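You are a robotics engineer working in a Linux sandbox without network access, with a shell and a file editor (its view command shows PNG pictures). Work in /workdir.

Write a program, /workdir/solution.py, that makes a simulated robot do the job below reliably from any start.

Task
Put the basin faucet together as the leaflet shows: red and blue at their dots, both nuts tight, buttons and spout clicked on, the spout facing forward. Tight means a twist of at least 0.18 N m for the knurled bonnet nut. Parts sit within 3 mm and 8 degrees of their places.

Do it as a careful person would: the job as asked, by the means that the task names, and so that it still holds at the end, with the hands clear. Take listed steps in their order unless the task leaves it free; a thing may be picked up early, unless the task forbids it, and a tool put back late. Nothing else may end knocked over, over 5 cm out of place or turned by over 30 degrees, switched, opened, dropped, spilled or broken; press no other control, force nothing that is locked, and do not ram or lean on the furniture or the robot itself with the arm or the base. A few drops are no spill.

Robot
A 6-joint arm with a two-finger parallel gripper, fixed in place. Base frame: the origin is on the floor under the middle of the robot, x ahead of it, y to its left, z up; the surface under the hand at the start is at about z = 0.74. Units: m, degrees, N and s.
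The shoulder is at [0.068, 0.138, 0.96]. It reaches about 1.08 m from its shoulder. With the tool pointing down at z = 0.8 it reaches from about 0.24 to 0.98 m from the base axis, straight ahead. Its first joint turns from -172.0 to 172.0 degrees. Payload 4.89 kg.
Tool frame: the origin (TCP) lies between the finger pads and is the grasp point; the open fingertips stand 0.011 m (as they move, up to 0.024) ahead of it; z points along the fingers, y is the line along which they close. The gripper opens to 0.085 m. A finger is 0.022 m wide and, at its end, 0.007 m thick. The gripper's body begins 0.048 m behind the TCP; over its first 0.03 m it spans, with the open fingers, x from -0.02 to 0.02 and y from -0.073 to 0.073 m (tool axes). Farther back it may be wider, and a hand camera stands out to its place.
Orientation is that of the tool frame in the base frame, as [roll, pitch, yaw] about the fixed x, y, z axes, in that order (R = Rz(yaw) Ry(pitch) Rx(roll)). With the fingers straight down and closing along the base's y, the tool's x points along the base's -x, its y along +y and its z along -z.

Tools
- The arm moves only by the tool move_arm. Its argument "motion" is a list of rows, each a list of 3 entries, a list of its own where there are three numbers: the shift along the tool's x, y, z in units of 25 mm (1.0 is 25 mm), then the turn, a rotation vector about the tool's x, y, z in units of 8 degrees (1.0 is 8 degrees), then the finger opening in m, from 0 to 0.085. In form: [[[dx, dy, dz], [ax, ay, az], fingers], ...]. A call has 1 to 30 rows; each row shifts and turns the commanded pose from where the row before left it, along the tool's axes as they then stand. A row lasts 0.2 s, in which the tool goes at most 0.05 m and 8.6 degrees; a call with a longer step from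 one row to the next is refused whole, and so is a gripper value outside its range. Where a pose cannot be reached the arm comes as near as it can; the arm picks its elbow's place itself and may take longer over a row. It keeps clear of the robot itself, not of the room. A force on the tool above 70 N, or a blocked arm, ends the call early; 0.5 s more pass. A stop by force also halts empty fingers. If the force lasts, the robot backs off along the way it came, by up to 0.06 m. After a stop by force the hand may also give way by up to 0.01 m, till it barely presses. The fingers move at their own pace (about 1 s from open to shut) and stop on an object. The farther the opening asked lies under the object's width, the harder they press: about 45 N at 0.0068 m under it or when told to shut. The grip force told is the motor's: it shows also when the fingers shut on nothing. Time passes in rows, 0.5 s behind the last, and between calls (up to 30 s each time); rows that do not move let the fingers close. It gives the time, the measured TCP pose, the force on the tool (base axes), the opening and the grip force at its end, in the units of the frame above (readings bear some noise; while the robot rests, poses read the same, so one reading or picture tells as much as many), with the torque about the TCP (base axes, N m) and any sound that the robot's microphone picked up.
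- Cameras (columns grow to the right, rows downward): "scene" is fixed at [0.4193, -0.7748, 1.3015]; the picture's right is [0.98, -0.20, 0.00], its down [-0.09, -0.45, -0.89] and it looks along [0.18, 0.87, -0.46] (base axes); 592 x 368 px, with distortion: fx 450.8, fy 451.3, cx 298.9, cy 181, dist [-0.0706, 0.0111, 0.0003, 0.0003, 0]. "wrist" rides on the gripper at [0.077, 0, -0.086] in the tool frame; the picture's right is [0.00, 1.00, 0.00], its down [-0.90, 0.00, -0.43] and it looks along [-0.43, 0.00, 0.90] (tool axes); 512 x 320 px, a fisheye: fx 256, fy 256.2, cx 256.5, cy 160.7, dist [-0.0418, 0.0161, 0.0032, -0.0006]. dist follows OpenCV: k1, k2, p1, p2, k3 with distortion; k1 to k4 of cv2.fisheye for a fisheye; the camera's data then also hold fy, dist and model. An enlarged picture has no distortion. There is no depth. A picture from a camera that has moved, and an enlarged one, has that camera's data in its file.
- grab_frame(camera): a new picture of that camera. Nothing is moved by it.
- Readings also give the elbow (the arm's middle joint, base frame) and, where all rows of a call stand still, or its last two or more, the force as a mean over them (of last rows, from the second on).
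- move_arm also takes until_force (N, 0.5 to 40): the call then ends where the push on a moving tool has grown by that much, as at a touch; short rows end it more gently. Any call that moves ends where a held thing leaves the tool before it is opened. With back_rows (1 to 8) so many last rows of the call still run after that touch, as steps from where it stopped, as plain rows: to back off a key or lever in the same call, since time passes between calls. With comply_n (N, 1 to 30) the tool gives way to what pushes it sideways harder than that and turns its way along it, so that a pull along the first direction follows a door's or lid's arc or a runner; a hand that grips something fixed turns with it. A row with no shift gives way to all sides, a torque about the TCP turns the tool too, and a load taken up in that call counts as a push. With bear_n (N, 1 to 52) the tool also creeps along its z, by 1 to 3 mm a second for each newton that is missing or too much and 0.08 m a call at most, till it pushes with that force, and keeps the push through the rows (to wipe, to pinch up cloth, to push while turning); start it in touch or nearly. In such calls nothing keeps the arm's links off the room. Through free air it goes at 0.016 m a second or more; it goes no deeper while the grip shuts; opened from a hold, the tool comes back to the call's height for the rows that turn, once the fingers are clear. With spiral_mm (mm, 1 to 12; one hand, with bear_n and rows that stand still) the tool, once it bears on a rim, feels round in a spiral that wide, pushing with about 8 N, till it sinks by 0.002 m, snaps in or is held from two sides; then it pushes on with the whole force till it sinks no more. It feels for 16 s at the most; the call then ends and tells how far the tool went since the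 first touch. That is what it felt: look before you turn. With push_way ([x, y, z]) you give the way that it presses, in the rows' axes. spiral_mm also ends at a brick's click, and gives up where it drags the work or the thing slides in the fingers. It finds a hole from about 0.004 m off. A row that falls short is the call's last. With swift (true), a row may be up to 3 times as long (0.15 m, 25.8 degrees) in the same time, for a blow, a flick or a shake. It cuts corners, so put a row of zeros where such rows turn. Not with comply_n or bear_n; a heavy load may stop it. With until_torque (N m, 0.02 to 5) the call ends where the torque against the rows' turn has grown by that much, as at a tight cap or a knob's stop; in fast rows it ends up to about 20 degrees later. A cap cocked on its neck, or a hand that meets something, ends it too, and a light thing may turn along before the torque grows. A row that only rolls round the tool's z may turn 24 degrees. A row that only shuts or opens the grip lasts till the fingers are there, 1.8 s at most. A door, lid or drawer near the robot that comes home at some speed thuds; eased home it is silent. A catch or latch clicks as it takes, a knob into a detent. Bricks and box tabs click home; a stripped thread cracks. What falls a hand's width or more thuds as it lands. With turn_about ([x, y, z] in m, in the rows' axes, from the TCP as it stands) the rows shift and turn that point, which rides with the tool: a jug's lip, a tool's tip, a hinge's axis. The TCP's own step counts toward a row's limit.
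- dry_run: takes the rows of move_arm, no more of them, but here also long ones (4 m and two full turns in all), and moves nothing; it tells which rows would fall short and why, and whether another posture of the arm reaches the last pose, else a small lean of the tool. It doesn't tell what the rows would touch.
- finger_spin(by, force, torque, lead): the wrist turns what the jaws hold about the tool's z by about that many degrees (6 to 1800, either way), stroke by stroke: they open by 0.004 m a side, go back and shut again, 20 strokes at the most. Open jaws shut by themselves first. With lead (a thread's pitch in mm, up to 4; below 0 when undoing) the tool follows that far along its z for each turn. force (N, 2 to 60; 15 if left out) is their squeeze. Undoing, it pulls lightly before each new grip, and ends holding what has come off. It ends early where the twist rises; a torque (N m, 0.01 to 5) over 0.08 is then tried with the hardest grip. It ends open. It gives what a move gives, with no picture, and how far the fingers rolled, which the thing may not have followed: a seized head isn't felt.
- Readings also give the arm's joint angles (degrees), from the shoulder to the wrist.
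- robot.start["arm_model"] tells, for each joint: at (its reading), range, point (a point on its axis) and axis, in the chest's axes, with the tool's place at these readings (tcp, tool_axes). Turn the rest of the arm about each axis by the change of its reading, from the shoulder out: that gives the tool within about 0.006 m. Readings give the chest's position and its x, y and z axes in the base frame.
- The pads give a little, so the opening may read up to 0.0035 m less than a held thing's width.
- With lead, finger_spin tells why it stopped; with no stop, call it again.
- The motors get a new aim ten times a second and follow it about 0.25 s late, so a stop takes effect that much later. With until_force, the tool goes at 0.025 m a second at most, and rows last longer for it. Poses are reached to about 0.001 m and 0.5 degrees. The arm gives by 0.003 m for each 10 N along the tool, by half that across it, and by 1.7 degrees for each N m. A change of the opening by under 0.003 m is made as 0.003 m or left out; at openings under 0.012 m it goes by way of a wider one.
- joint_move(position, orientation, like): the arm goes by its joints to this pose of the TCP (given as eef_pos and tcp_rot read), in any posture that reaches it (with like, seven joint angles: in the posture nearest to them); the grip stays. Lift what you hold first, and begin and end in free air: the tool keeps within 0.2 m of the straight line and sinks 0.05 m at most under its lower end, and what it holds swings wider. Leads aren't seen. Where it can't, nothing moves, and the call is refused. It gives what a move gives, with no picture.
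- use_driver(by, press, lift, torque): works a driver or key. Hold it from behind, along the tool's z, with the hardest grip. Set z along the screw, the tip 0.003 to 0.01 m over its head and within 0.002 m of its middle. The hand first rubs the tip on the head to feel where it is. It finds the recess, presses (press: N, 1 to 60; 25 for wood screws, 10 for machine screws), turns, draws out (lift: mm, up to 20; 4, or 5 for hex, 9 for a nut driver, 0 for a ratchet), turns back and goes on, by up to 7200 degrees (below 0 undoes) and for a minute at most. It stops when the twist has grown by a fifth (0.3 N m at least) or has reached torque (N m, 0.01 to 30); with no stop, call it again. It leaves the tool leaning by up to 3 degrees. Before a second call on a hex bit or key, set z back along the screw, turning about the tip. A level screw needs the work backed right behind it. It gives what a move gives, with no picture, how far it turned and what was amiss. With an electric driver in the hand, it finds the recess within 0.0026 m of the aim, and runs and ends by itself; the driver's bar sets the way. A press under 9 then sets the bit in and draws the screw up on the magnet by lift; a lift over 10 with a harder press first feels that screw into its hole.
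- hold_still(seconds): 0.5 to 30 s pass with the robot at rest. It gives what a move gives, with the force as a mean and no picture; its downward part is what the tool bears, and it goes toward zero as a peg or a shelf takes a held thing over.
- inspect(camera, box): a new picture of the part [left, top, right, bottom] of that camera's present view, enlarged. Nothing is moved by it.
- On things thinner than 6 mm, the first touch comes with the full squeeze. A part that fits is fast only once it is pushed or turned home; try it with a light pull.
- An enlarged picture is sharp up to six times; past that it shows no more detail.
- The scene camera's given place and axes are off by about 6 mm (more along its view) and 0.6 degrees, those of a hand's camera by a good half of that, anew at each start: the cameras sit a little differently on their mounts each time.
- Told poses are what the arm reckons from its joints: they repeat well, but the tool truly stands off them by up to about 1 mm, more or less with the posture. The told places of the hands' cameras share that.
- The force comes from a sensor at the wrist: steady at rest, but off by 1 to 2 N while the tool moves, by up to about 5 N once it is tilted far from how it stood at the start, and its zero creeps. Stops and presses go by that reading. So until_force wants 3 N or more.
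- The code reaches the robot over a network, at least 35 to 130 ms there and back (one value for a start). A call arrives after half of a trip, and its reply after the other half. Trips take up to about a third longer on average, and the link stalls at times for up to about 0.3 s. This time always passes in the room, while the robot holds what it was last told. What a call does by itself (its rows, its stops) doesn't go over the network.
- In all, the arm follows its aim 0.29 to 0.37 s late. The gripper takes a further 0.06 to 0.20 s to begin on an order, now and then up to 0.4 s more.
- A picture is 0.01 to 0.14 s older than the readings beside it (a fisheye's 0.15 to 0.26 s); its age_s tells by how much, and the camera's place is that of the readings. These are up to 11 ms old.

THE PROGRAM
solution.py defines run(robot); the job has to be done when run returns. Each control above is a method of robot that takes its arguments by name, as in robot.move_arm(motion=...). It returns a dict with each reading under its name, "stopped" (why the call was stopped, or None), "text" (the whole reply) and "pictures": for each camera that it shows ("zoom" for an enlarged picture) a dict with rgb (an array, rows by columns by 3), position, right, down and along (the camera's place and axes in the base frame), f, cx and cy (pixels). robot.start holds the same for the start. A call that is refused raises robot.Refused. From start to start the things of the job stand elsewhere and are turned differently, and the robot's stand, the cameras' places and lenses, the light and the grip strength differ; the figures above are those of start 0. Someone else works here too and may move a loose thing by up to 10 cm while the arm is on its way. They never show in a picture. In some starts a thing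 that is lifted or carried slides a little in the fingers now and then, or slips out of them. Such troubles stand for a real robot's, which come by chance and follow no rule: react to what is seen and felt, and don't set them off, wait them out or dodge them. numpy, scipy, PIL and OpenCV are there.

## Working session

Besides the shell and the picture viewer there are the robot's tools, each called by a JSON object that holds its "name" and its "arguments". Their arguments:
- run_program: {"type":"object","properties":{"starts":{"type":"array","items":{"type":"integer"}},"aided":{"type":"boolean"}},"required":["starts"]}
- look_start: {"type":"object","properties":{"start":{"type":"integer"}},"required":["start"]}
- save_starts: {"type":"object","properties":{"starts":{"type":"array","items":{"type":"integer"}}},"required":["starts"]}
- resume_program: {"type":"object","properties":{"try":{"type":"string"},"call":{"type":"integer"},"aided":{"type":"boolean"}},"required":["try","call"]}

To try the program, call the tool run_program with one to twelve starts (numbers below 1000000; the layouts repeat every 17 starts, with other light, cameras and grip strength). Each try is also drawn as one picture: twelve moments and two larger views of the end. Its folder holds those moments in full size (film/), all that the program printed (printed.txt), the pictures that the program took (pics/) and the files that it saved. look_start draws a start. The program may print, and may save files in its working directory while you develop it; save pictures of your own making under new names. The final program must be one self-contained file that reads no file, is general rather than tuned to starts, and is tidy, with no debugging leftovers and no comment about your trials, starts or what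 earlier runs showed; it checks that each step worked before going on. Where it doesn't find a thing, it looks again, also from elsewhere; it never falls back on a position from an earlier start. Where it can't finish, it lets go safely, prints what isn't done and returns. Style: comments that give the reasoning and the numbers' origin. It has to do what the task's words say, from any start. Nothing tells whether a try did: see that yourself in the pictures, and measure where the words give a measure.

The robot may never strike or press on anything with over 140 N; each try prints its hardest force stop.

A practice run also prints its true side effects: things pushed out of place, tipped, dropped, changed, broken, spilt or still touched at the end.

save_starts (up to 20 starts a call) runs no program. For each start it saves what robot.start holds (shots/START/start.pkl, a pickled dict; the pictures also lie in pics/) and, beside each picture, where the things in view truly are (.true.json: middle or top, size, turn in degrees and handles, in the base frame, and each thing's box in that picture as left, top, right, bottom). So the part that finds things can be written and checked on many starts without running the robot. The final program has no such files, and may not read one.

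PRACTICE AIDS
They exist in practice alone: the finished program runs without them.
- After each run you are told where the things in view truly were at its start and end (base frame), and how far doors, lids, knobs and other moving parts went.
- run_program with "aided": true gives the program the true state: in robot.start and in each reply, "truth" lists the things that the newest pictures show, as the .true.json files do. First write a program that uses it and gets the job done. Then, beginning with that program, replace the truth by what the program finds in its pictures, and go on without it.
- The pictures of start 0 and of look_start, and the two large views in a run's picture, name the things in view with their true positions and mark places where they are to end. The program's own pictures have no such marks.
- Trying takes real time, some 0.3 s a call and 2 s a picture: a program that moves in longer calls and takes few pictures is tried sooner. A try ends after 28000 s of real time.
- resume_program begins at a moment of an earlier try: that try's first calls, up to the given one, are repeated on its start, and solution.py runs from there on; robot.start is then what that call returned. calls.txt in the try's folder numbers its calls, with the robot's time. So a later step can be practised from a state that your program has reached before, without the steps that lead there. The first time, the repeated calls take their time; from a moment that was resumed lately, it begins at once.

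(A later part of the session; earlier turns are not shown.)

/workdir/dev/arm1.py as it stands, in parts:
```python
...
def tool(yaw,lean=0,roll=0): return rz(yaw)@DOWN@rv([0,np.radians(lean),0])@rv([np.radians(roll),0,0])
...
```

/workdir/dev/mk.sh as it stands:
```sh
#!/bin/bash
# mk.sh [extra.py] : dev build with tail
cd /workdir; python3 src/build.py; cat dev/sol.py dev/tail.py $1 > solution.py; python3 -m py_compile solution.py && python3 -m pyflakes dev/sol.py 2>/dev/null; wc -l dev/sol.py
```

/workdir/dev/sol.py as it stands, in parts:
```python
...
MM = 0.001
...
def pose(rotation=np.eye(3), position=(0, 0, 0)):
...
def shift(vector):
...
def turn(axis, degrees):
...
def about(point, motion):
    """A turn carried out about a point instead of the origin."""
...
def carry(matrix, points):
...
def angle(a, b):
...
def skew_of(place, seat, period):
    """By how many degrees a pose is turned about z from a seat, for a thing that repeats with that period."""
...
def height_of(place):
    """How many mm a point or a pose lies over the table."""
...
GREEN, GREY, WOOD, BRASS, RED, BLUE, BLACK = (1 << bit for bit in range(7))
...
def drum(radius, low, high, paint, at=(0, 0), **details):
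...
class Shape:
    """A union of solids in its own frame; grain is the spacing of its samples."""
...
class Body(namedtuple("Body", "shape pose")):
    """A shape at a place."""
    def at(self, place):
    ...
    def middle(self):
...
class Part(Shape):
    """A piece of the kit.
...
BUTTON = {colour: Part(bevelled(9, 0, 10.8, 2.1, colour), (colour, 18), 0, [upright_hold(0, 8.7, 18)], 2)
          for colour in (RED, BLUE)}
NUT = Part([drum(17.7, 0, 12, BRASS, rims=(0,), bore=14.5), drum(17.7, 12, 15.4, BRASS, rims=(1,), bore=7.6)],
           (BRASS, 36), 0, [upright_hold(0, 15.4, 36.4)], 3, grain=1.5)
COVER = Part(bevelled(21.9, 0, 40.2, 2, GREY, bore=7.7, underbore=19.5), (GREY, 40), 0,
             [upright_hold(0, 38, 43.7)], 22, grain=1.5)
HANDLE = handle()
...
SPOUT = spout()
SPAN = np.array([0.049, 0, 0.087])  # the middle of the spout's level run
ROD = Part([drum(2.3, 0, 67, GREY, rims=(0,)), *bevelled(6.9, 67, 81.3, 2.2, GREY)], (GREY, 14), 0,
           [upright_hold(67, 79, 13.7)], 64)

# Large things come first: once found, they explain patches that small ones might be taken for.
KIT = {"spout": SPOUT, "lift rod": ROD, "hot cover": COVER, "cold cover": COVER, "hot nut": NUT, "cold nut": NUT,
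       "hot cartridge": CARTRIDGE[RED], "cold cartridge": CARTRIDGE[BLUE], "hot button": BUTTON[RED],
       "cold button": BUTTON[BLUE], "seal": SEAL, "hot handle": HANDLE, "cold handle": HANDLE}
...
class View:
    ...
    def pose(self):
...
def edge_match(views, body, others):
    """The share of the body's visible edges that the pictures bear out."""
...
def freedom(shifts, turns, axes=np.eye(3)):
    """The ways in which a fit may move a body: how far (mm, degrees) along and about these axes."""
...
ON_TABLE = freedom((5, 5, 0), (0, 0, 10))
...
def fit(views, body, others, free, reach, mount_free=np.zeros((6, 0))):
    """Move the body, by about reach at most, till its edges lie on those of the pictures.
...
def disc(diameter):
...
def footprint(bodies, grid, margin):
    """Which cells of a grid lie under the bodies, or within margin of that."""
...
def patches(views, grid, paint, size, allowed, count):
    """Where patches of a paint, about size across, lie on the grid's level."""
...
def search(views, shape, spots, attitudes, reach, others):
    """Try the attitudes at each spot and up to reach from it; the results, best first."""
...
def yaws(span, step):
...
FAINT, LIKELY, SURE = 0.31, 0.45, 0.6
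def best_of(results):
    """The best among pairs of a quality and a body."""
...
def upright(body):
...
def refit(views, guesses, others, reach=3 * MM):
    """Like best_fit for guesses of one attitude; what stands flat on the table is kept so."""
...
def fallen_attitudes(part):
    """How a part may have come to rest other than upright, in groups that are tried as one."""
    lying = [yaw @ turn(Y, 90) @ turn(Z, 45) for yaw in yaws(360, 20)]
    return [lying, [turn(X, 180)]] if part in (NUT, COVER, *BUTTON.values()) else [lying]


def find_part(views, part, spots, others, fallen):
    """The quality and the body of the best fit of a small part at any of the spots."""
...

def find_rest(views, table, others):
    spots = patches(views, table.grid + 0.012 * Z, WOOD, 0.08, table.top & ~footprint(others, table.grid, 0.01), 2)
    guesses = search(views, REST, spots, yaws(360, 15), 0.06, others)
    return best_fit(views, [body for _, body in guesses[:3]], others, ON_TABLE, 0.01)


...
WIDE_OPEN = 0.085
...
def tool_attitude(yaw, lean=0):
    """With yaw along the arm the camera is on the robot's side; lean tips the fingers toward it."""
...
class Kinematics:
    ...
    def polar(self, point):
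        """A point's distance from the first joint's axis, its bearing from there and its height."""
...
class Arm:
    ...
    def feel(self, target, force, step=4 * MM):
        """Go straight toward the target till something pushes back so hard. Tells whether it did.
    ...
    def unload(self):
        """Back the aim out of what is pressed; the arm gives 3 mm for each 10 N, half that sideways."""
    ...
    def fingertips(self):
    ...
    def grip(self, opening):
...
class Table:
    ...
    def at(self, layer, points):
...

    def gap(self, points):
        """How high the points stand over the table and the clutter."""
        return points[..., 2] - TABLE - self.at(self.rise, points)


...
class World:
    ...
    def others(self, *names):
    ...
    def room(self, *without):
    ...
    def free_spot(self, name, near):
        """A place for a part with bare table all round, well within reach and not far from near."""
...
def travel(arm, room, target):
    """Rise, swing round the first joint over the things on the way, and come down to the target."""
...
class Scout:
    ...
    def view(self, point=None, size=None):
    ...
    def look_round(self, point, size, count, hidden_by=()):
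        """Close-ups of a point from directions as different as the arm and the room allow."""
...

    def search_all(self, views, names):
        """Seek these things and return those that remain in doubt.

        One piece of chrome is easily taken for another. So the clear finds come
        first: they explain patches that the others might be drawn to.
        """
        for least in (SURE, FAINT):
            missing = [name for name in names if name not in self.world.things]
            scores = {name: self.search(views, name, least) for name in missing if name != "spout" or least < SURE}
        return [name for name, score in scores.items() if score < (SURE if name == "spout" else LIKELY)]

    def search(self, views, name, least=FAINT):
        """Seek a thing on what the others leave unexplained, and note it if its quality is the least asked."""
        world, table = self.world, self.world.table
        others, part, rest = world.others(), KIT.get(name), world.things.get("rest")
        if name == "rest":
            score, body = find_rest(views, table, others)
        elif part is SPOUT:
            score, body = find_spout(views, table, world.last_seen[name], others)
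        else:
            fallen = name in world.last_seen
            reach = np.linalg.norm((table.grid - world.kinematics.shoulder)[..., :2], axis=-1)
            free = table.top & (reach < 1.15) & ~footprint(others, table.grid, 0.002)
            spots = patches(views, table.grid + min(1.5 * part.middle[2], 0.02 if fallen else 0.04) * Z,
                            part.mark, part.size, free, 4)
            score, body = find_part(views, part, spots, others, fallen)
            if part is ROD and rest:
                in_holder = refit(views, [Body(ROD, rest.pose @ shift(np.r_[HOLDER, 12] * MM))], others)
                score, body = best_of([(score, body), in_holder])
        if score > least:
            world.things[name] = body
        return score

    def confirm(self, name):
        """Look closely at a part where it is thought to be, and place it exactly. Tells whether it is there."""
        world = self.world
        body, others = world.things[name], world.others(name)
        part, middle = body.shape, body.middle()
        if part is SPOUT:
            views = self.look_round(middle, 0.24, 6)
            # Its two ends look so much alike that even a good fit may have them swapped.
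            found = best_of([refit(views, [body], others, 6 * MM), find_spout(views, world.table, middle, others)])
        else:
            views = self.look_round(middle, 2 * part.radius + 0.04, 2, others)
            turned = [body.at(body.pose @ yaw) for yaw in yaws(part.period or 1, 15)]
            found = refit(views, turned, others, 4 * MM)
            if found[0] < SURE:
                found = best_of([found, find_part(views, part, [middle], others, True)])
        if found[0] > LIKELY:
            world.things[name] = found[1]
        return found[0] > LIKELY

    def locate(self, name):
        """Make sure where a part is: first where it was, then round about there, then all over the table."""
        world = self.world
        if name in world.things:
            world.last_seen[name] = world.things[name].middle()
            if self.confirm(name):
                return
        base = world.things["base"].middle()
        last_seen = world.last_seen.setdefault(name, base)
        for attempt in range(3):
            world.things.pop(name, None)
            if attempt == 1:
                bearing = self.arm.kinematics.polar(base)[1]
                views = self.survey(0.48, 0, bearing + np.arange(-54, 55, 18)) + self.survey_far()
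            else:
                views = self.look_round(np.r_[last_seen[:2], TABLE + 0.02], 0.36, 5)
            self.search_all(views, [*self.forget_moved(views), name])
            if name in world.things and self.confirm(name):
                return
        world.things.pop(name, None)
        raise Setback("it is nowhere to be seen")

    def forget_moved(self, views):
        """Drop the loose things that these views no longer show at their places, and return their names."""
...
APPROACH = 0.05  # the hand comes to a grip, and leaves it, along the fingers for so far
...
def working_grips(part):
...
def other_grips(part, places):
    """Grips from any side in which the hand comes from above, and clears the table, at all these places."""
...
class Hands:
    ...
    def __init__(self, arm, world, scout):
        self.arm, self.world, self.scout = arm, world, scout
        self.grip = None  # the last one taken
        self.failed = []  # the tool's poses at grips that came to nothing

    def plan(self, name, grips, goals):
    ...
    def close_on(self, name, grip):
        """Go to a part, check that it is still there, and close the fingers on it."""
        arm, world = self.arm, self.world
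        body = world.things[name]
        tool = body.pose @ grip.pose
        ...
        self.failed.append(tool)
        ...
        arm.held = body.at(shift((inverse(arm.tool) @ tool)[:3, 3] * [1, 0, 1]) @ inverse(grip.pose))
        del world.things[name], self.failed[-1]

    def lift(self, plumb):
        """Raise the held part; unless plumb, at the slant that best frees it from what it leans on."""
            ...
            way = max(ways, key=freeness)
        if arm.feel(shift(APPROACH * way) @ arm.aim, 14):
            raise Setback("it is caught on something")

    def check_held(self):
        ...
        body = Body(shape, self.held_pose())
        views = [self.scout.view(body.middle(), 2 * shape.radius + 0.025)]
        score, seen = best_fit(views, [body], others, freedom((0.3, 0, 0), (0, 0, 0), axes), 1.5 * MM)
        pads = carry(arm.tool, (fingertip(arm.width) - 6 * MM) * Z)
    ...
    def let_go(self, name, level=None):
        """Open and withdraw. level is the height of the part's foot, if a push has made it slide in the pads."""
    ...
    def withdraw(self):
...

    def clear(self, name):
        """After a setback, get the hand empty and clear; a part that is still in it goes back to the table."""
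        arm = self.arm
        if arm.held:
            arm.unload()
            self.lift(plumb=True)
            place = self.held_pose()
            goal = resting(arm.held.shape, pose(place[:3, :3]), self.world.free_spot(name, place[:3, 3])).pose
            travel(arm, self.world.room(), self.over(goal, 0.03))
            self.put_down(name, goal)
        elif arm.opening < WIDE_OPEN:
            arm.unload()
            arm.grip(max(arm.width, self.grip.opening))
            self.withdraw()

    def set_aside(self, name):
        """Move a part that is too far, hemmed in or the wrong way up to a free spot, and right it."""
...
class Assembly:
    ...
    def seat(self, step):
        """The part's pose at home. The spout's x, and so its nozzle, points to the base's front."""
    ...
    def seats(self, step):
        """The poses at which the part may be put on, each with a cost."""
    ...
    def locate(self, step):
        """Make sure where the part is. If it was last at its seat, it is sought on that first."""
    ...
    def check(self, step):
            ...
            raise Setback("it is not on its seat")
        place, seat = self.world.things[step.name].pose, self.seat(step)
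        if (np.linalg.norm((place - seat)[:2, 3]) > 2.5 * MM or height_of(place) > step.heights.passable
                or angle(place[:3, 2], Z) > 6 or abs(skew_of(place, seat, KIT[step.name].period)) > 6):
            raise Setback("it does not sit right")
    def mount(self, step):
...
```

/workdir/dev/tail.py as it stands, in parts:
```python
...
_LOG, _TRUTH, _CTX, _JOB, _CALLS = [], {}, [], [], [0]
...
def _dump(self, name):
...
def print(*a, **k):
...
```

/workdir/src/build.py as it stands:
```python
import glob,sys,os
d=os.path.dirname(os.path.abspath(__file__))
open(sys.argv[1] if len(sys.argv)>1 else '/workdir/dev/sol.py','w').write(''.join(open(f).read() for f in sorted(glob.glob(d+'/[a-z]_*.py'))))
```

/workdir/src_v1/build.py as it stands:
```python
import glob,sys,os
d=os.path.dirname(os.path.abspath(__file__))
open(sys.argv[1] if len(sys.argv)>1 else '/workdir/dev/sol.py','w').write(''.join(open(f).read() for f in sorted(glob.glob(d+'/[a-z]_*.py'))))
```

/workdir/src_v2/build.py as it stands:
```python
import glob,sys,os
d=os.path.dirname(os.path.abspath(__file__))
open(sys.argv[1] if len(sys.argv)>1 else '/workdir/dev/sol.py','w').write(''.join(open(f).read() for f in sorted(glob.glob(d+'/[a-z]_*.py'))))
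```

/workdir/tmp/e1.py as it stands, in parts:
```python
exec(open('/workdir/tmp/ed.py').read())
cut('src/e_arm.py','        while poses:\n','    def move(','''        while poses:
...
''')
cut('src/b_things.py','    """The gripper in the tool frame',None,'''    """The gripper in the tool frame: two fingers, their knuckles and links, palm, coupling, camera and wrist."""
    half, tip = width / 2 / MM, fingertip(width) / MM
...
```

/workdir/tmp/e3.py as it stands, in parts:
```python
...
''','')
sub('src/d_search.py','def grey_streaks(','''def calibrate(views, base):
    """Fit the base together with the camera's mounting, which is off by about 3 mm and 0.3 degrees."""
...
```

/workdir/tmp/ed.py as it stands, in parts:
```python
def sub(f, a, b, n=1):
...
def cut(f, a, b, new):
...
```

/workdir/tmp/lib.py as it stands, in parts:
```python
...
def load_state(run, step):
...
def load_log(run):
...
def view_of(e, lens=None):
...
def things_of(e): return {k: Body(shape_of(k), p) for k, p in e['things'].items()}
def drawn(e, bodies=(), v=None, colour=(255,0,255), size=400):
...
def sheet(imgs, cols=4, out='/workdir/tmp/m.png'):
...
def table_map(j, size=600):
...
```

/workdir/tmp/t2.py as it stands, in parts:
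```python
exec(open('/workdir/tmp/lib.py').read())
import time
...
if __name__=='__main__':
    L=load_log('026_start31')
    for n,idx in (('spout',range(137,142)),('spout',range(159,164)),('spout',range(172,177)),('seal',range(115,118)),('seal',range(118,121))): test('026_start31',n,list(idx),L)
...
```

View /workdir/tmp/m.png

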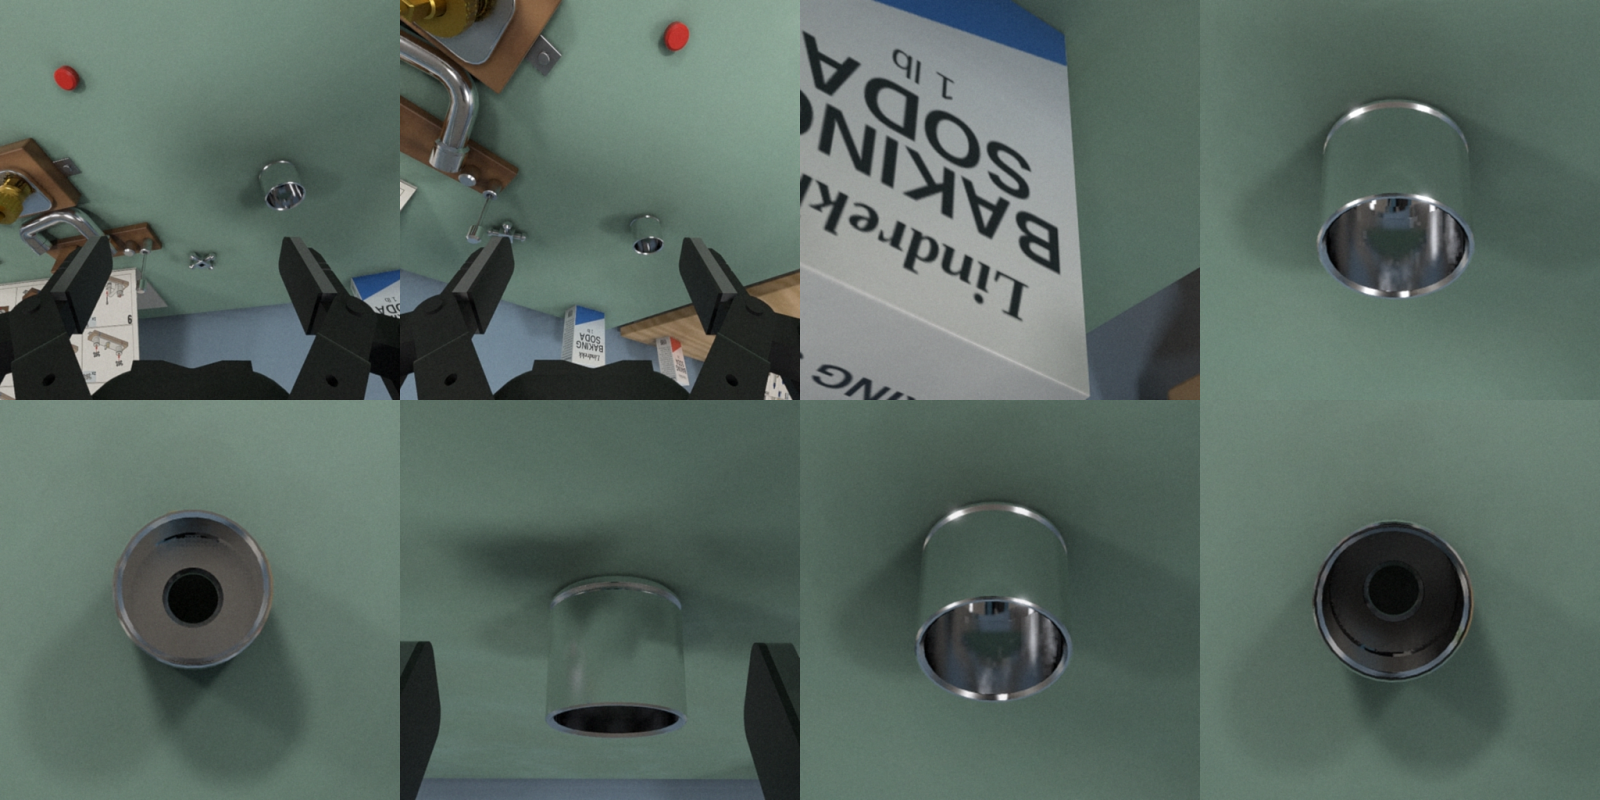

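```bash
cd /workdir; dev/tr 026_start25 "hot cover" | head -70
```

```text
==== hot cover #249 cpu 114
 fit refit (0.756,<cover [146.19 669.76 20.1 ] up1.00 yaw-0 err[-0.8 0.8 0.1]>)
 708.5 #255 p62 confirm:hot cover -> True <cover [146.19 669.76 20.1 ] up1.00 yaw-0 err[-0.8 0.8 0.1]>
 708.5 #255 p62 plan:hot cover -> Plan(0.37 w0.062 work [ 0. 0. 43.83] z[ 0. 0. -1.]) 
 fit close_on (0.83,<cover [147.04 669.15 20.1 ] up1.00 yaw-0 err[0. 0.2 0.1]>)
 718.4 #259 p63 feel:7 -> False tip 25.8 F[-0.1 -0.4 0.1] w0.0624 g0.0 
 720.4 #260 p63 close_on:hot cover -> [ 0.02 0. 44.2 ] axis[ 0. 0. -57.3] <cover [146.14 669.72 20.1 ] up1.00 yaw-0 err[-0.9 0.7 0.1]>
 !! move_arm None stopped in row 13: the held thing left the tool
The hot cover: it slipped out of the fingers.
 729.0 #264 p63 feel:12 -> False tip 125.5 F[ 0.3 0. -0.4] w0.0624 g0.1 
 752.4 #279 p68 search:hot cover,0.6 -> 0.508 
 752.4 #279 p68 search:hot cover,0.31 -> 0.508 <cover [-192.22 1015.13 24.42] up0.00 yaw175 err[-238.2 345.1 4.4]>
 fit refit (0.271,<cover [-191.02 1015.23 23.49] up-0.05 yaw179 err[-237. 345.2 3.5]>)
 fit refit (0.307,<cover [-165.25 986.47 20.1 ] up1.00 yaw-0 err[-211.2 316.5 0.1]>)
 fit refit (0.4,<cover [-169.39 986.18 20.63] up0.04 yaw168 err[-215.4 316.2 0.6]>)
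 fit refit (0.295,<cover [-162.49 984.92 20.1 ] up-1.00 yaw-0 err[-208.5 314.9 0.1]>)
 768.4 #285 p70 confirm:hot cover -> False <cover [-192.22 1015.13 24.42] up0.00 yaw175 err[-238.2 345.1 4.4]>
 821.3 #322 p82 search:hot cover,0.6 -> 0.626 <cover [ 46.27 671.04 20.1 ] up-1.00 yaw0 err[0.3 1. 0.1]>
 fit refit (0.755,<cover [ 46.56 670.12 20.1 ] up-1.00 yaw-0 err[0.6 0.1 0.1]>)
 836.0 #328 p84 confirm:hot cover -> True <cover [ 46.56 670.12 20.1 ] up-1.00 yaw-0 err[0.6 0.1 0.1]>
 836.0 #328 p84 plan:hot cover -> 
 836.0 #328 p84 plan:hot cover -> Plan(1.62 w0.062 other [ 0. 3.55 14.87] z[-0. -0.61 0.79]) 
 836.0 #328 p84 plan:hot cover -> Plan(1.69 w0.062 other [ 2.51 2.51 14.87] z[-0.43 -0.43 0.79]) 
 836.0 #328 p84 plan:hot cover -> Plan(1.73 w0.062 other [ 4.63 -0. 15.95] z[-0.79 0. 0.61]) 
 836.0 #328 p84 plan:hot cover -> Plan(2.28 w0.062 other [-0. -4.13 15.37] z[0. 0.71 0.71]) 
 836.0 #328 p84 plan:hot cover -> Plan(1.70 w0.062 other [-3.27 -3.27 15.95] z[0.56 0.56 0.61]) 
 836.0 #328 p84 plan:hot cover -> Plan(1.72 w0.062 other [-3.55 0. 14.87] z[ 0.61 -0. 0.79]) 
 fit close_on (0.126,<cover [ 47.1 670.09 20.1 ] up-1.00 yaw-0 err[1.1 0.1 0.1]>)
The hot cover: it is no longer where it was seen.
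 847.2 #334 p85 feel:12 -> False tip 86.0 F[ 2.3 -0.6 -0.4] w0.0624 g0.0 
 fit refit (0.108,<cover [ 46.43 670.53 20.1 ] up-1.00 yaw-0 err[0.4 0.5 0.1]>)
 fit refit (0.26,<cover [ 39.57 699.46 20.1 ] up1.00 yaw-0 err[-6.4 29.5 0.1]>)
 fit refit (0.331,<cover [ 41.44 700.12 21.97] up0.02 yaw-174 err[-4.6 30.1 2. ]>)
 fit refit (0.274,<cover [ 37.94 699.31 20.1 ] up-1.00 yaw0 err[-8.1 29.3 0.1]>)
 854.7 #340 p87 confirm:hot cover -> False <cover [ 46.56 670.12 20.1 ] up-1.00 yaw-0 err[0.6 0.1 0.1]>
 878.5 #355 p92 search:hot cover,0.6 -> 0.447 
 878.5 #355 p92 search:hot cover,0.31 -> 0.447 <cover [323.76 316.01 23.48] up0.17 yaw-121 err[-285.2 -120. 3.5]>
 fit refit (0.0307,<cover [324.31 315.33 24.06] up0.12 yaw-119 err[-284.7 -120.7 4.1]>)
 fit refit (0.174,<cover [336.28 286.07 20.1 ] up1.00 yaw0 err[-272.7 -149.9 0.1]>)
 fit refit (0.159,<cover [302.46 286.61 21.73] up0.03 yaw-173 err[-306.5 -149.4 1.7]>)
 fit refit (0.168,<cover [352.61 287.49 20.1 ] up-1.00 yaw0 err[-256.4 -148.5 0.1]>)
 892.3 #361 p94 confirm:hot cover -> False <cover [323.76 316.01 23.48] up0.17 yaw-121 err[-285.2 -120. 3.5]>
 938.4 #397 p106 search:hot cover,0.6 -> 0.646 <cover [ 39.62 720.78 20.1 ] up1.00 yaw-0 err[-6.4 50.8 0.1]>
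 fit refit (0.691,<cover [ 39.97 720.87 20.1 ] up1.00 yaw-0 err[-6. 50.9 0.1]>)
 952.7 #403 p108 confirm:hot cover -> True <cover [ 39.97 720.87 20.1 ] up1.00 yaw-0 err[-6. 50.9 0.1]>
 952.7 #403 p108 plan:hot cover -> Plan(0.37 w0.062 work [ 0. 0. 43.83] z[ 0. 0. -1.]) 
 fit close_on (0.739,<cover [ 39.95 721.44 20.1 ] up1.00 yaw-0 err[-6.1 51.4 0.1]>)
 962.0 #407 p109 feel:7 -> False tip 25.0 F[ 0.5 -0.3 1.1] w0.0624 g0.0 
 964.1 #408 p109 close_on:hot cover -> [ 0.43 0. 43.4 ] axis[ 0. 0. -57.3] <cover [ 40.22 720.87 20.1 ] up1.00 yaw-0 err[-5.8 50.9 0.1]>
 967.3 #409 p109 feel:14 -> False held@[-408.17 130.25 49.1 ] F[ 0.3 0.1 -0.7] w0.044 g39.4 
 fit check_held (0.749,<cover [349.31 594.24 122.6 ] up1.00 yaw-29 err[ 0.3 0.2 -0.4]>)
 fit check_held (0.774,<cover [349.15 593.96 123.81] up1.00 yaw-29 err[ 0.2 -0. 0.8]>)
 973.2 #412 p110 check_held: -> [ 0.23 0. 43.4 ] axis[ -0. 0. -57.3] <cover [349.31 594.24 122.6 ] up1.00 yaw-29 err[ 0.3 0.2 -0.4]>
 979.7 #414 p110 feel:4,0.002 -> True held@[-99.68 0.34 60.9 ] F[ 1. -0.2 -0.2] w0.044 g39.4 
 985.6 #415 p110 bear:10 -> held@[-99.58 1.85 61.2 ] F[ 0.8 -0.7 -0.2] w0.044 g39.8
 987.5 #417 p110 feel:4,0.002 -> True held@[-99.75 1.89 61.2 ] F[ 0.3 -0.2 0.1] w0.044 g38.9 
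1004.7 #418 p110 bear:10 -> held@[-99.76 1.95 60.9 ] F[-2.2 -3. 7.7] w0.044 g39.7 
1006.7 #420 p110 feel:4,0.002 -> True held@[-99.37 1.74 61. ] F[ 0.4 -0.9 0.6] w0.044 g40.0 
1011.5 #421 p110 bear:12 -> held@[-99.08 2.13 60.9 ] F[-1.4 -3.5 11.2] w0.044 g39.5 
1013.5 #423 p110 feel:4,0.002 -> True held@[-98.98 2.03 60.9 ] F[ 1.1 -0.3 1. ] w0.044 g39.6 
1030.7 #424 p110 bear:10 -> held@[-100.1 2.14 60.42] F[ 1.2 -2. 7.9] w0.044 g39.6 
1032.6 #426 p110 feel:4,0.002 -> True held@[-99.54 1.44 60.32] F[ 0.9 -0.9 -0.2] w0.044 g39.4 
1037.5 #427 p110 bear:12 -> held@[-99.14 1.49 59.92] F[-0.7 -3. 10.6] w0.044 g39.8 
1039.3 #429 p110 feel:4,0.002 -> True held@[-99.51 1.36 60.02] F[ 0.4 -0.5 0.2] w0.044 g39.5 
1045.2 #430 p110 bear:10 -> held@[-98.63 2.21 60.2 ] F[ 0.6 -0.7 -0.2] w0.044 g39.3
1047.2 #432 p110 feel:4,0.002 -> True held@[-98.89 2.34 60.21] F[ 0.6 -0.4 -0.1] w0.044 g39.6 
The hot cover: it does not go on.
1052.1 #435 p110 feel:14 -> False held@[-98. 1.93 109.41] F[ 0.7 -0.1 -0.5] w0.044 g39.8 
1059.9 #437 p110 feel:4,0.002 -> True held@[-100.74 -173.85 -0.99] F[ 1. -0.5 0.7] w0.044 g39.7 
1064.3 #439 p110 feel:12 -> False tip 73.6 F[ 0.2 -0.7 -0.6] w0.0616 g0.0 
```

```bash
cd /workdir; cp -r src src_v3; cat tmp/ed.py; cat > tmp/e.py <<'E'
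exec(open('/workdir/tmp/ed.py').read())
# 1. spout in hand: two close-ups
sub('h_hands','''        views = [self.scout.view(body.middle(), 2 * shape.radius + 0.025)]
        score, seen''','''        if shape is SPOUT:  # from so near, a picture of all of it would be too coarse
            views = [self.scout.view(carry(body.pose, end), 0.075) for end in SPOUT_ENDS]
        else:
            views = [self.scout.view(body.middle(), 2 * shape.radius + 0.025)]
        score, seen''')
sub('b_things','''ROD = Part(''','''SPOUT_ENDS = np.array([[0, 0, 0.02], [0.098, 0, 0.06]])
ROD = Part(''')
# put back where it was taken
cut('h_hands','    def clear(self, name):','    def set_aside','''    def clear(self, name):
        """After a setback, get the hand empty and clear; a part that is still in it goes back the way it came."""
        arm = self.arm
        if arm.held:
            arm.unload()
            arm.feel(shift(APPROACH * Z) @ arm.aim, 14)
            travel(arm, self.world.room(), self.lifted)
            arm.feel(self.taken, 4, 2 * MM)
            self.let_go(name)
        elif arm.opening < WIDE_OPEN:
            arm.unload()
            arm.grip(max(arm.width, self.grip.opening))
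            self.withdraw()

''')
sub('h_hands','''        self.grip = None  # the last one taken
''','''        self.grip = None  # the last one taken
        self.taken = self.lifted = None  # the tool's poses at that grip and after the lift from it
''')
sub('h_hands','''        del world.things[name], self.failed[-1]
''','''        self.taken, self.lifted = tool, shift(APPROACH * Z) @ tool
        del world.things[name], self.failed[-1]
''')
sub('h_hands','''        if arm.feel(shift(APPROACH * way) @ arm.aim, 14):
''','''        self.lifted = shift(APPROACH * way) @ arm.aim
        if arm.feel(self.lifted, 14):
''')
E
python3 tmp/e.py
```

```text
def sub(f, a, b, n=1):
    f='/workdir/'+f; s=open(f).read(); assert s.count(a)>=1, (f,a); open(f,'w').write(s.replace(a,b) if n==0 else s.replace(a,b,n))
def cut(f, a, b, new):
    f='/workdir/'+f; s=open(f).read(); i=s.index(a); j=s.index(b,i) if b else len(s); open(f,'w').write(s[:i]+new+s[j:])Traceback (most recent call last):
  File "/workdir/tmp/e.py", line 3, in <module>
    sub('h_hands','''        views = [self.scout.view(body.middle(), 2 * shape.radius + 0.025)]
    ~~~^^^^^^^^^^^^^^^^^^^^^^^^^^^^^^^^^^^^^^^^^^^^^^^^^^^^^^^^^^^^^^^^^^^^^^^^^^^^^^^^^^^^^^^^
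            score, seen''','''        if shape is SPOUT:  # from so near, a picture of all of it would be too coarse
            ^^^^^^^^^^^^^^^^^^^^^^^^^^^^^^^^^^^^^^^^^^^^^^^^^^^^^^^^^^^^^^^^^^^^^^^^^^^^^^^^^^^^^^^^^^^^^^^^^^^^^^^^
    ...<2 lines>...
                views = [self.scout.view(body.middle(), 2 * shape.radius + 0.025)]
                ^^^^^^^^^^^^^^^^^^^^^^^^^^^^^^^^^^^^^^^^^^^^^^^^^^^^^^^^^^^^^^^^^^
            score, seen''')
            ^^^^^^^^^^^^^^^
  File "<string>", line 2, in sub
FileNotFoundError: [Errno 2] No such file or directory: '/workdir/h_hands'
```

```bash
cd /workdir; cat > tmp/ed.py <<'E'
def _p(f): return '/workdir/'+f if '.' in f else f'/workdir/src/{f}.py'
def sub(f, a, b, n=1):
    f=_p(f); s=open(f).read(); assert s.count(a)>=1, (f,a); open(f,'w').write(s.replace(a,b) if n==0 else s.replace(a,b,n))
def cut(f, a, b, new):
    f=_p(f); s=open(f).read(); i=s.index(a); j=s.index(b,i) if b else len(s); open(f,'w').write(s[:i]+new+s[j:])
E
python3 tmp/e.py; cat > tmp/t.py <<'E'
exec(open('/workdir/tmp/lib.py').read())
ring={COVER:Shape([drum(7.7,40.1,40.2,0,rims=(1,))],grain=1),NUT:Shape([drum(7.6,15.3,15.4,0,rims=(1,))],grain=1)}
for run in ('026_start25','026_start29','026_start31','026_start39'):
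    L=load_log(run)
    for i,e in enumerate(L):
        c=e['ctx']
        if c and c[-1].startswith('confirm') and ('cover' in c[-1] or 'nut' in c[-1]):
            n=c[-1].split(':')[1]
            k=next((q for q in L[i:i+3] if q['ctx'] and q['ctx'][-1].startswith('close_on')),None)
            if not k: continue
            b=things_of(k)[n]; v=view_of(e)
            if b.pose[2,2]<0: b=b.at(b.pose@about(b.shape.middle,turn(X,180)))
            a=angle(v.eye-b.middle(),b.pose[:3,2])
            if a>15: print(run,i,n,round(a),round(edge_match([v],Body(ring[b.shape],b.pose),[]),2))
E
python3 tmp/t.py
```

```text
026_start25 40 hot nut 42 0.46
026_start25 47 hot nut 35 0.51
026_start25 48 hot nut 46 0.63
026_start25 54 cold nut 45 0.58
026_start25 60 hot cover 45 0.34
026_start25 82 hot cover 45 0.26
026_start25 106 hot cover 45 0.24
026_start25 110 hot cover 47 0.2
026_start25 114 hot cover 46 0.19
026_start25 118 hot cover 46 0.18
026_start29 41 hot nut 46 0.62
026_start29 45 hot nut 46 0.71
026_start29 52 cold nut 46 0.72
026_start29 59 hot cover 45 0.35
026_start29 65 cold cover 46 0.68
026_start31 42 hot nut 46 0.57
026_start31 48 cold nut 45 0.61
026_start31 55 hot cover 45 0.21
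026_start31 62 cold cover 45 0.56
026_start39 40 hot nut 46 0.64
026_start39 47 cold nut 46 0.63
026_start39 54 hot cover 46 0.74
026_start39 61 cold cover 46 0.53
```

```bash
cd /workdir; cat > tmp/t.py <<'E'
exec(open('/workdir/tmp/lib.py').read())
imgs=[]
for run,ids in (('026_start25',(60,82,40)),('026_start29',(59,65)),('026_start31',(55,62)),('026_start39',(61,))):
    L=load_log(run)
    for i in ids:
        e=L[i]; n=e['ctx'][-1].split(':')[1]
        k=next((q for q in L[i:i+3] if q['ctx'] and q['ctx'][-1].startswith('close_on')),None)
        b=things_of(k)[n]
        imgs.append(cv2.resize(drawn(e,[b],size=512)[106:406,106:406],(400,400)))
sheet(imgs)
E
python3 tmp/t.py
```

```text
(no output)
```

View /workdir/tmp/m.png

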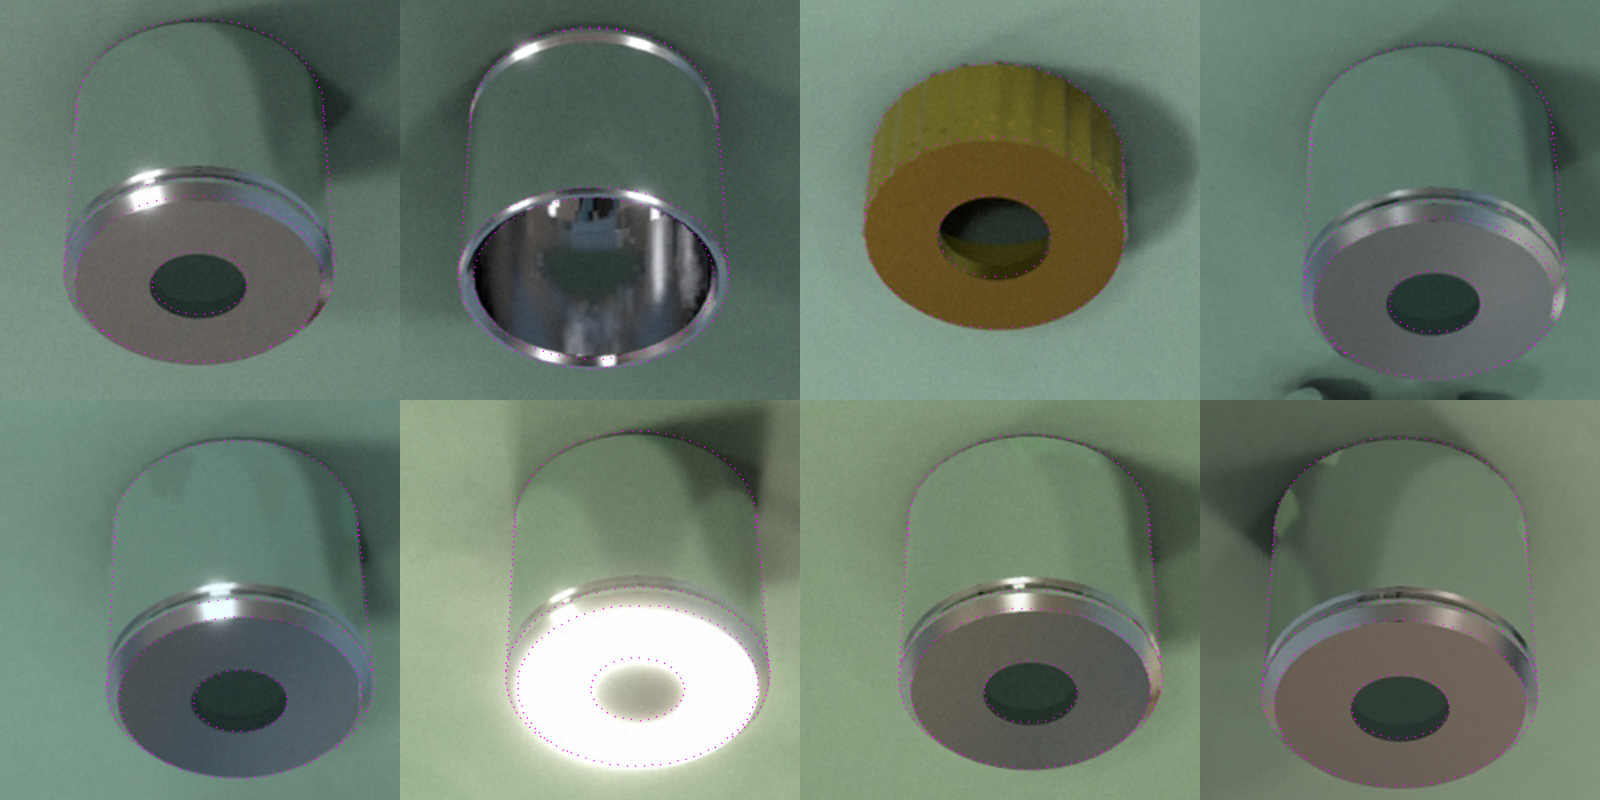

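```bash
cd /workdir; cat > tmp/t.py <<'E'
exec(open('/workdir/tmp/lib.py').read())
ring={COVER:Shape([drum(7.7,40.1,40.2,0,rims=(1,))],grain=0.5),NUT:Shape([drum(7.6,15.3,15.4,0,rims=(1,))],grain=0.5)}
for run in ('026_start25','026_start29','026_start31','026_start39'):
    L=load_log(run)
    for i,e in enumerate(L):
        c=e['ctx']
        if c and c[-1].startswith('confirm') and ('cover' in c[-1] or 'nut' in c[-1]):
            n=c[-1].split(':')[1]
            k=next((q for q in L[i:i+3] if q['ctx'] and q['ctx'][-1].startswith('close_on')),None)
            if not k: continue
            b=things_of(k)[n]; v=view_of(e); up=b.pose[2,2]
            if b.pose[2,2]<0: b=b.at(b.pose@about(b.shape.middle,turn(X,180)))
            a=angle(v.eye-b.middle(),b.pose[:3,2])
            if a>15: print(run,i,n,round(a),round(edge_match([v],fit([v],Body(ring[b.shape],b.pose),[],ON_TABLE,1.5*MM),[]),2))
E
python3 tmp/t.py
```

```text
026_start25 40 hot nut 42 0.85
026_start25 47 hot nut 35 0.73
026_start25 48 hot nut 46 0.71
026_start25 54 cold nut 45 0.83
026_start25 60 hot cover 45 0.89
026_start25 82 hot cover 45 0.34
026_start25 106 hot cover 45 0.37
026_start25 110 hot cover 47 0.31
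026_start25 114 hot cover 46 0.28
026_start25 118 hot cover 46 0.25
026_start29 41 hot nut 46 0.88
026_start29 45 hot nut 46 0.81
026_start29 52 cold nut 46 0.88
026_start29 59 hot cover 45 0.87
026_start29 65 cold cover 46 0.87
026_start31 42 hot nut 46 0.89
026_start31 48 cold nut 45 0.85
026_start31 55 hot cover 45 0.27
026_start31 62 cold cover 45 0.88
026_start39 40 hot nut 46 0.84
026_start39 47 cold nut 46 0.84
026_start39 54 hot cover 46 0.89
026_start39 61 cold cover 46 0.89
```

```bash
cd /workdir; cat > tmp/e.py <<'E'
exec(open('/workdir/tmp/ed.py').read())
sub('b_things','''# Large things come first''','''# These parts have much the same outline both ways up; the rim of a small hole tells their ends apart.
TELLTALES = {part: Shape([drum(radius, height - 0.1, height, 0, rims=(1,))], grain=0.5) for part, radius, height
             in ((NUT, 7.6, 15.4), (COVER, 7.7, 40.2), (BUTTON[RED], 3.3, 0), (BUTTON[BLUE], 3.3, 0))}

# Large things come first''')
sub('d_search','''if part in (NUT, COVER, *BUTTON.values()) else''','''if part in TELLTALES else''')
sub('d_search','''def find_rest(''','''def flipped(body):
    return body.at(body.pose @ about(body.shape.middle, turn(X, 180)))


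def ends_swapped(views, body, others):
    """Whether the pictures have a part's telltale hole at the other end than the body has."""
    def evidence(twin):
        rim = Body(TELLTALES[body.shape], twin.pose)
        # Along the axis a hole that goes through shows from either end, so only slanting views count.
        slanting = [view for view in views if 20 < angle(view.eye - rim.middle(), rim.middle() - twin.middle()) < 70]
        level = freedom((5, 5, 0), (0, 0, 0), twin.pose[:3, :3])
        # A rim that is there scores over 0.7, mere reflections under 0.4; an unseen end ranks between.
        return max((edge_match([view], fit([view], rim, others, level, 1.5 * MM), others) for view in slanting),
                   default=0.55)
    return body.shape in TELLTALES and evidence(flipped(body)) > evidence(body)


def find_rest(''')
cut('g_scout','''            views = self.look_round(middle, 2 * part.radius + 0.04, 2, others)''','''        if found[0] > LIKELY:''','''            views = self.look_round(middle, 2 * part.radius + 0.04, 2, others)
            found = refit(views, [body.at(body.pose @ yaw) for yaw in yaws(part.period or 1, 15)], others, 4 * MM)
            if found[0] < SURE or not upright(found[1]) or ends_swapped(views, found[1], others):
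                views += self.look_round(middle, 2 * part.radius + 0.04, 4, others)
                found = best_of([refit(views, [found[1]], others), find_part(views, part, [middle], others, True)])
                if ends_swapped(views, found[1], others):
                    found = refit(views, [flipped(found[1])], others)
''')
sub('g_scout','''            spots = patches(views, table.grid + min(1.5 * part.middle[2], 0.02 if fallen else 0.04) * Z,
                            part.mark, part.size, free, 4)
''','''            spots = patches(views, table.grid + min(1.5 * part.middle[2], 0.04) * Z, part.mark, part.size, free, 4)
            if fallen:  # it may lie lower then, and chrome may mirror anything
                paint = GREY | WOOD | BRASS | BLACK if part.mark == GREY else part.mark
                low = patches(views, table.grid + part.holds[-1].width / 2 * (part is not HANDLE) * Z, paint, part.size, free, 4)
                spots += [spot for spot in low if all(np.linalg.norm((spot - other)[:2]) > 0.01 for other in spots)]
''')
sub('i_job','''        if (np.linalg.norm((place - seat)[:2, 3]) > 2.5 * MM or height_of(place) > step.heights.passable
                or angle(place[:3, 2], Z) > 6 or abs(skew_of(place, seat, KIT[step.name].period)) > 6):''','''        aside = (carry(place, part.middle * Z) - seat[:3, 3])[:2]
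        if (np.linalg.norm(aside) > 2.5 * MM or height_of(place) > step.heights.passable
                or angle(place[:3, 2], Z) > 6.5 or abs(skew_of(place, seat, part.period)) > 6.5):''')
sub('i_job','''        place, seat = self.world.things[step.name].pose, self.seat(step)
''','''        (part, place), seat = self.world.things[step.name], self.seat(step)
''')
sub('f_world','''    def gap(self, points):
        """How high the points stand over the table''','''    def trim(self, known):
        """Once the kit is known, whatever else isn't bare and is larger than a part is no place for one."""
        free = np.uint8(self.bare | footprint(known, self.grid, 0.025))
        self.top &= cv2.morphologyEx(free, cv2.MORPH_CLOSE, disc(0.05)) > 0

    def gap(self, points):
        """How high the points stand over the table''')
E
python3 tmp/e.py; cat > tmp/t.py <<'E'
exec(open('/workdir/tmp/lib.py').read())
imgs=[]
for run in ('026_start25','026_start29','026_start31'):
    j=load_state(run,'hot cover'); imgs.append(table_map(j,520))
for run in ('026_start25','026_start29','026_start31'):
    j=load_state(run,'hot cover'); j.world.table.trim(j.world.others()); imgs.append(table_map(j,520))
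sheet(imgs,3)
E
python3 tmp/t.py
```

```text
(no output)
```

View /workdir/tmp/m.png

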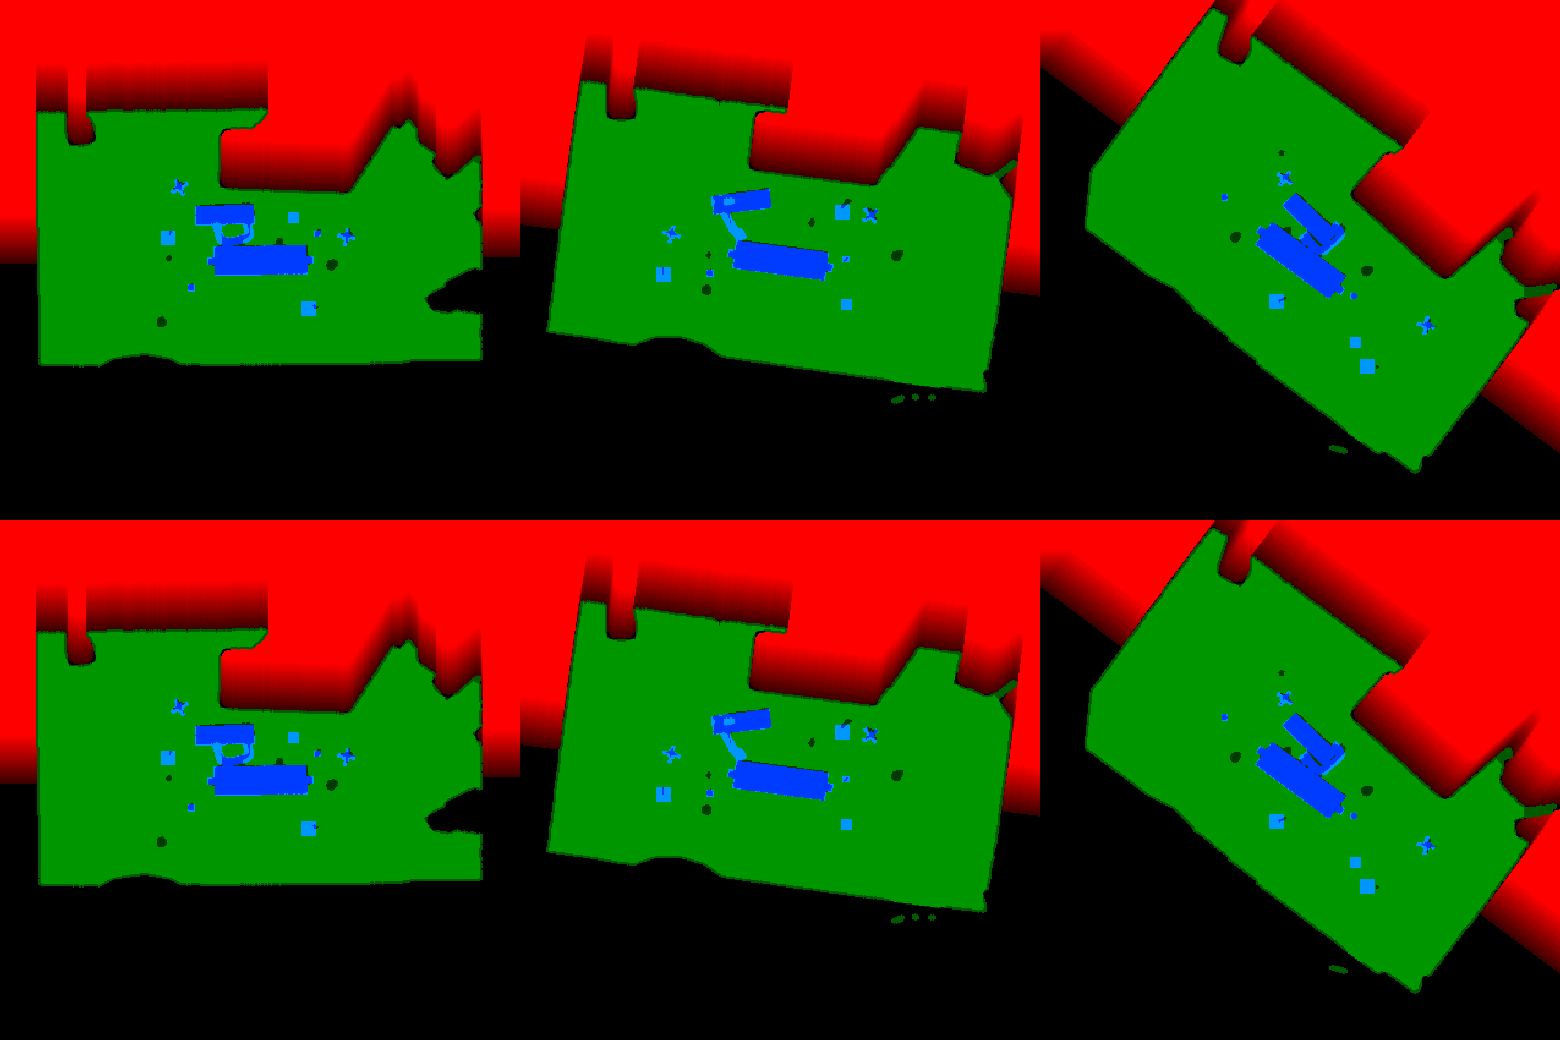

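```bash
cd /workdir; cat > tmp/e.py <<'E'
exec(open('/workdir/tmp/ed.py').read())
cut('f_world','    def trim(self','    def gap(self, points):','')
sub('g_scout','def search_all(self, views, names):','def search_all(self, views, names, radius=np.inf):')
sub('g_scout','''            scores = {name: self.search(views, name, least) for name in missing if name != "spout" or least < SURE}''',
'''            scores = {name: self.search(views, name, least, radius)
                      for name in missing if name != "spout" or least < SURE}''')
sub('g_scout','''    def search(self, views, name, least=FAINT):
        """Seek a thing on what the others leave unexplained, and note it if its quality is the least asked."""''',
'''    def search(self, views, name, least=FAINT, radius=np.inf):
        """Seek a thing on what the others leave unexplained, and note it if its quality is the least asked.

        One that has been seen before may have fallen; it is sought within radius of where it was.
        """''')
cut('g_scout','''            free = table.top & (reach < 1.15)''','''            score, body = find_part(''','''            away = np.linalg.norm((table.grid - world.last_seen.get(name, table.grid))[..., :2], axis=-1)
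            free = table.top & (reach < 1.15) & (away < radius) & ~footprint(others, table.grid, 0.002)
            spots = patches(views, table.grid + min(1.5 * part.middle[2], 0.04) * Z, part.mark, part.size, free, 4)
            if fallen:  # it lies lower then, and its chrome may mirror anything
                paint = GREY | WOOD | BRASS | BLACK if part.mark == GREY else part.mark
                low = patches(views, table.grid + part.size / 3 * Z, paint, part.size, free, 4)
                spots += [spot for spot in low if all(np.linalg.norm((spot - other)[:2]) > 0.01 for other in spots)]
''')
sub('g_scout','''self.search_all(views, [*self.forget_moved(views), name])''','''self.search_all(views, [*self.forget_moved(views), name], np.inf if attempt == 1 else 0.2)''')
E
python3 tmp/e.py; cat > tmp/t.py <<'E'
exec(open('/workdir/tmp/lib.py').read())
import time
j=load_state('026_start25','hot cover'); L=load_log('026_start25')
for ids,ls in ((range(63,68),[.146,.67,.8]),(range(87,92),[.046,.67,.8])):
    V=[view_of(L[i],j.scout.lens) for i in ids]; j.world.things.pop('hot cover',None); j.world.last_seen['hot cover']=np.array(ls)
    t=time.time(); s=j.scout.search(V,'hot cover',FAINT,0.2); b=j.world.things['hot cover']; print(s,b.middle(),b.pose[2,2],time.time()-t)
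    for vv in ([82,83],[106,107]):
        W=[view_of(L[i],j.scout.lens) for i in vv]; r=refit(W,[b],[],4*MM); print(r[0],ends_swapped(W,r[1],[]),ends_swapped(W,flipped(r[1]),[]))
E
python3 tmp/t.py
cat > dev/x_drop.py <<'E'
def _HOOK(j):
    arm, w, h = j.arm, j.world, j.hands
    rnd = np.random.default_rng(int(abs(arm.robot.start['pictures']['wrist']['cx']*1e3)))
    steps = {s.name: s for s in j.steps()}
    for name in _DROPS:
        print(f"==== {name} #{_CALLS[0]}"); _dump(j, name)
        part = KIT[name]
        try:
            j.scout.locate(name)
            plan = upright(w.things[name]) and h.plan(name, working_grips(part), j.seats(steps[name]))
            if not plan: print('skip', name); continue
            h.close_on(name, plan.grip); h.lift(True)
            spot = w.free_spot(name, arm.tool[:3, 3])
            b = arm.kinematics.polar(spot)[1]
            travel(arm, w.room(), shift(spot + rnd.uniform(0.07, 0.13) * Z) @ tool_attitude(b + rnd.uniform(-60, 60), -rnd.uniform(20, 55)))
            arm.held = None; arm.grip(plan.grip.opening)
        except Setback as e:
            print('prep failed', name, e)
        w.last_seen[name] = arm.fingertips(); log = []
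        for k in range(6):
            try:
                h.clear(name)
                j.scout.locate(name); log.append(f"{w.things[name].pose[2,2]:.1f}")
                print('truth', [(t.get('turn'), t.get('size'), {k: v for k, v in t.items() if k not in ('name','centre','turn','size','box')}) for n, L in _TRUTH.items() for t in L if np.linalg.norm(w.things[name].middle() - t['centre']) < 0.02])
                if upright(w.things[name]) and h.plan(name, working_grips(part), j.seats(steps[name])): log.append('ok'); break
                if part is ROD and h.plan(name, other_grips(part, [w.things[name].pose, j.seat(steps[name])]), j.seats(steps[name])): j.mount(steps[name]); log.append('ok'); break
                h.set_aside(name)
            except Setback as e:
                print('setback', name, e); log.append(str(e)[:14]); w.last_seen[name] = arm.fingertips()
                if 'nowhere' in str(e): break
        print('The', name, *log)
_DROPS = ['hot cartridge', 'hot nut', 'cold nut', 'hot cover', 'hot handle', 'cold handle', 'hot button', 'cold button', 'seal', 'lift rod']
E
dev/mk.sh dev/x_drop.py
```

```text
0.6683846670799048 [0.05 0.67 0.76] -1.0 10.48867678642273
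0.7532296994367083 False True
0.10537092976433257 False True
0.6204481603872999 [0.04 0.72 0.76] -1.0 7.6047070026397705
0.08234611904094231 False True
0.7533524921662903 False True
1953 dev/sol.py
```

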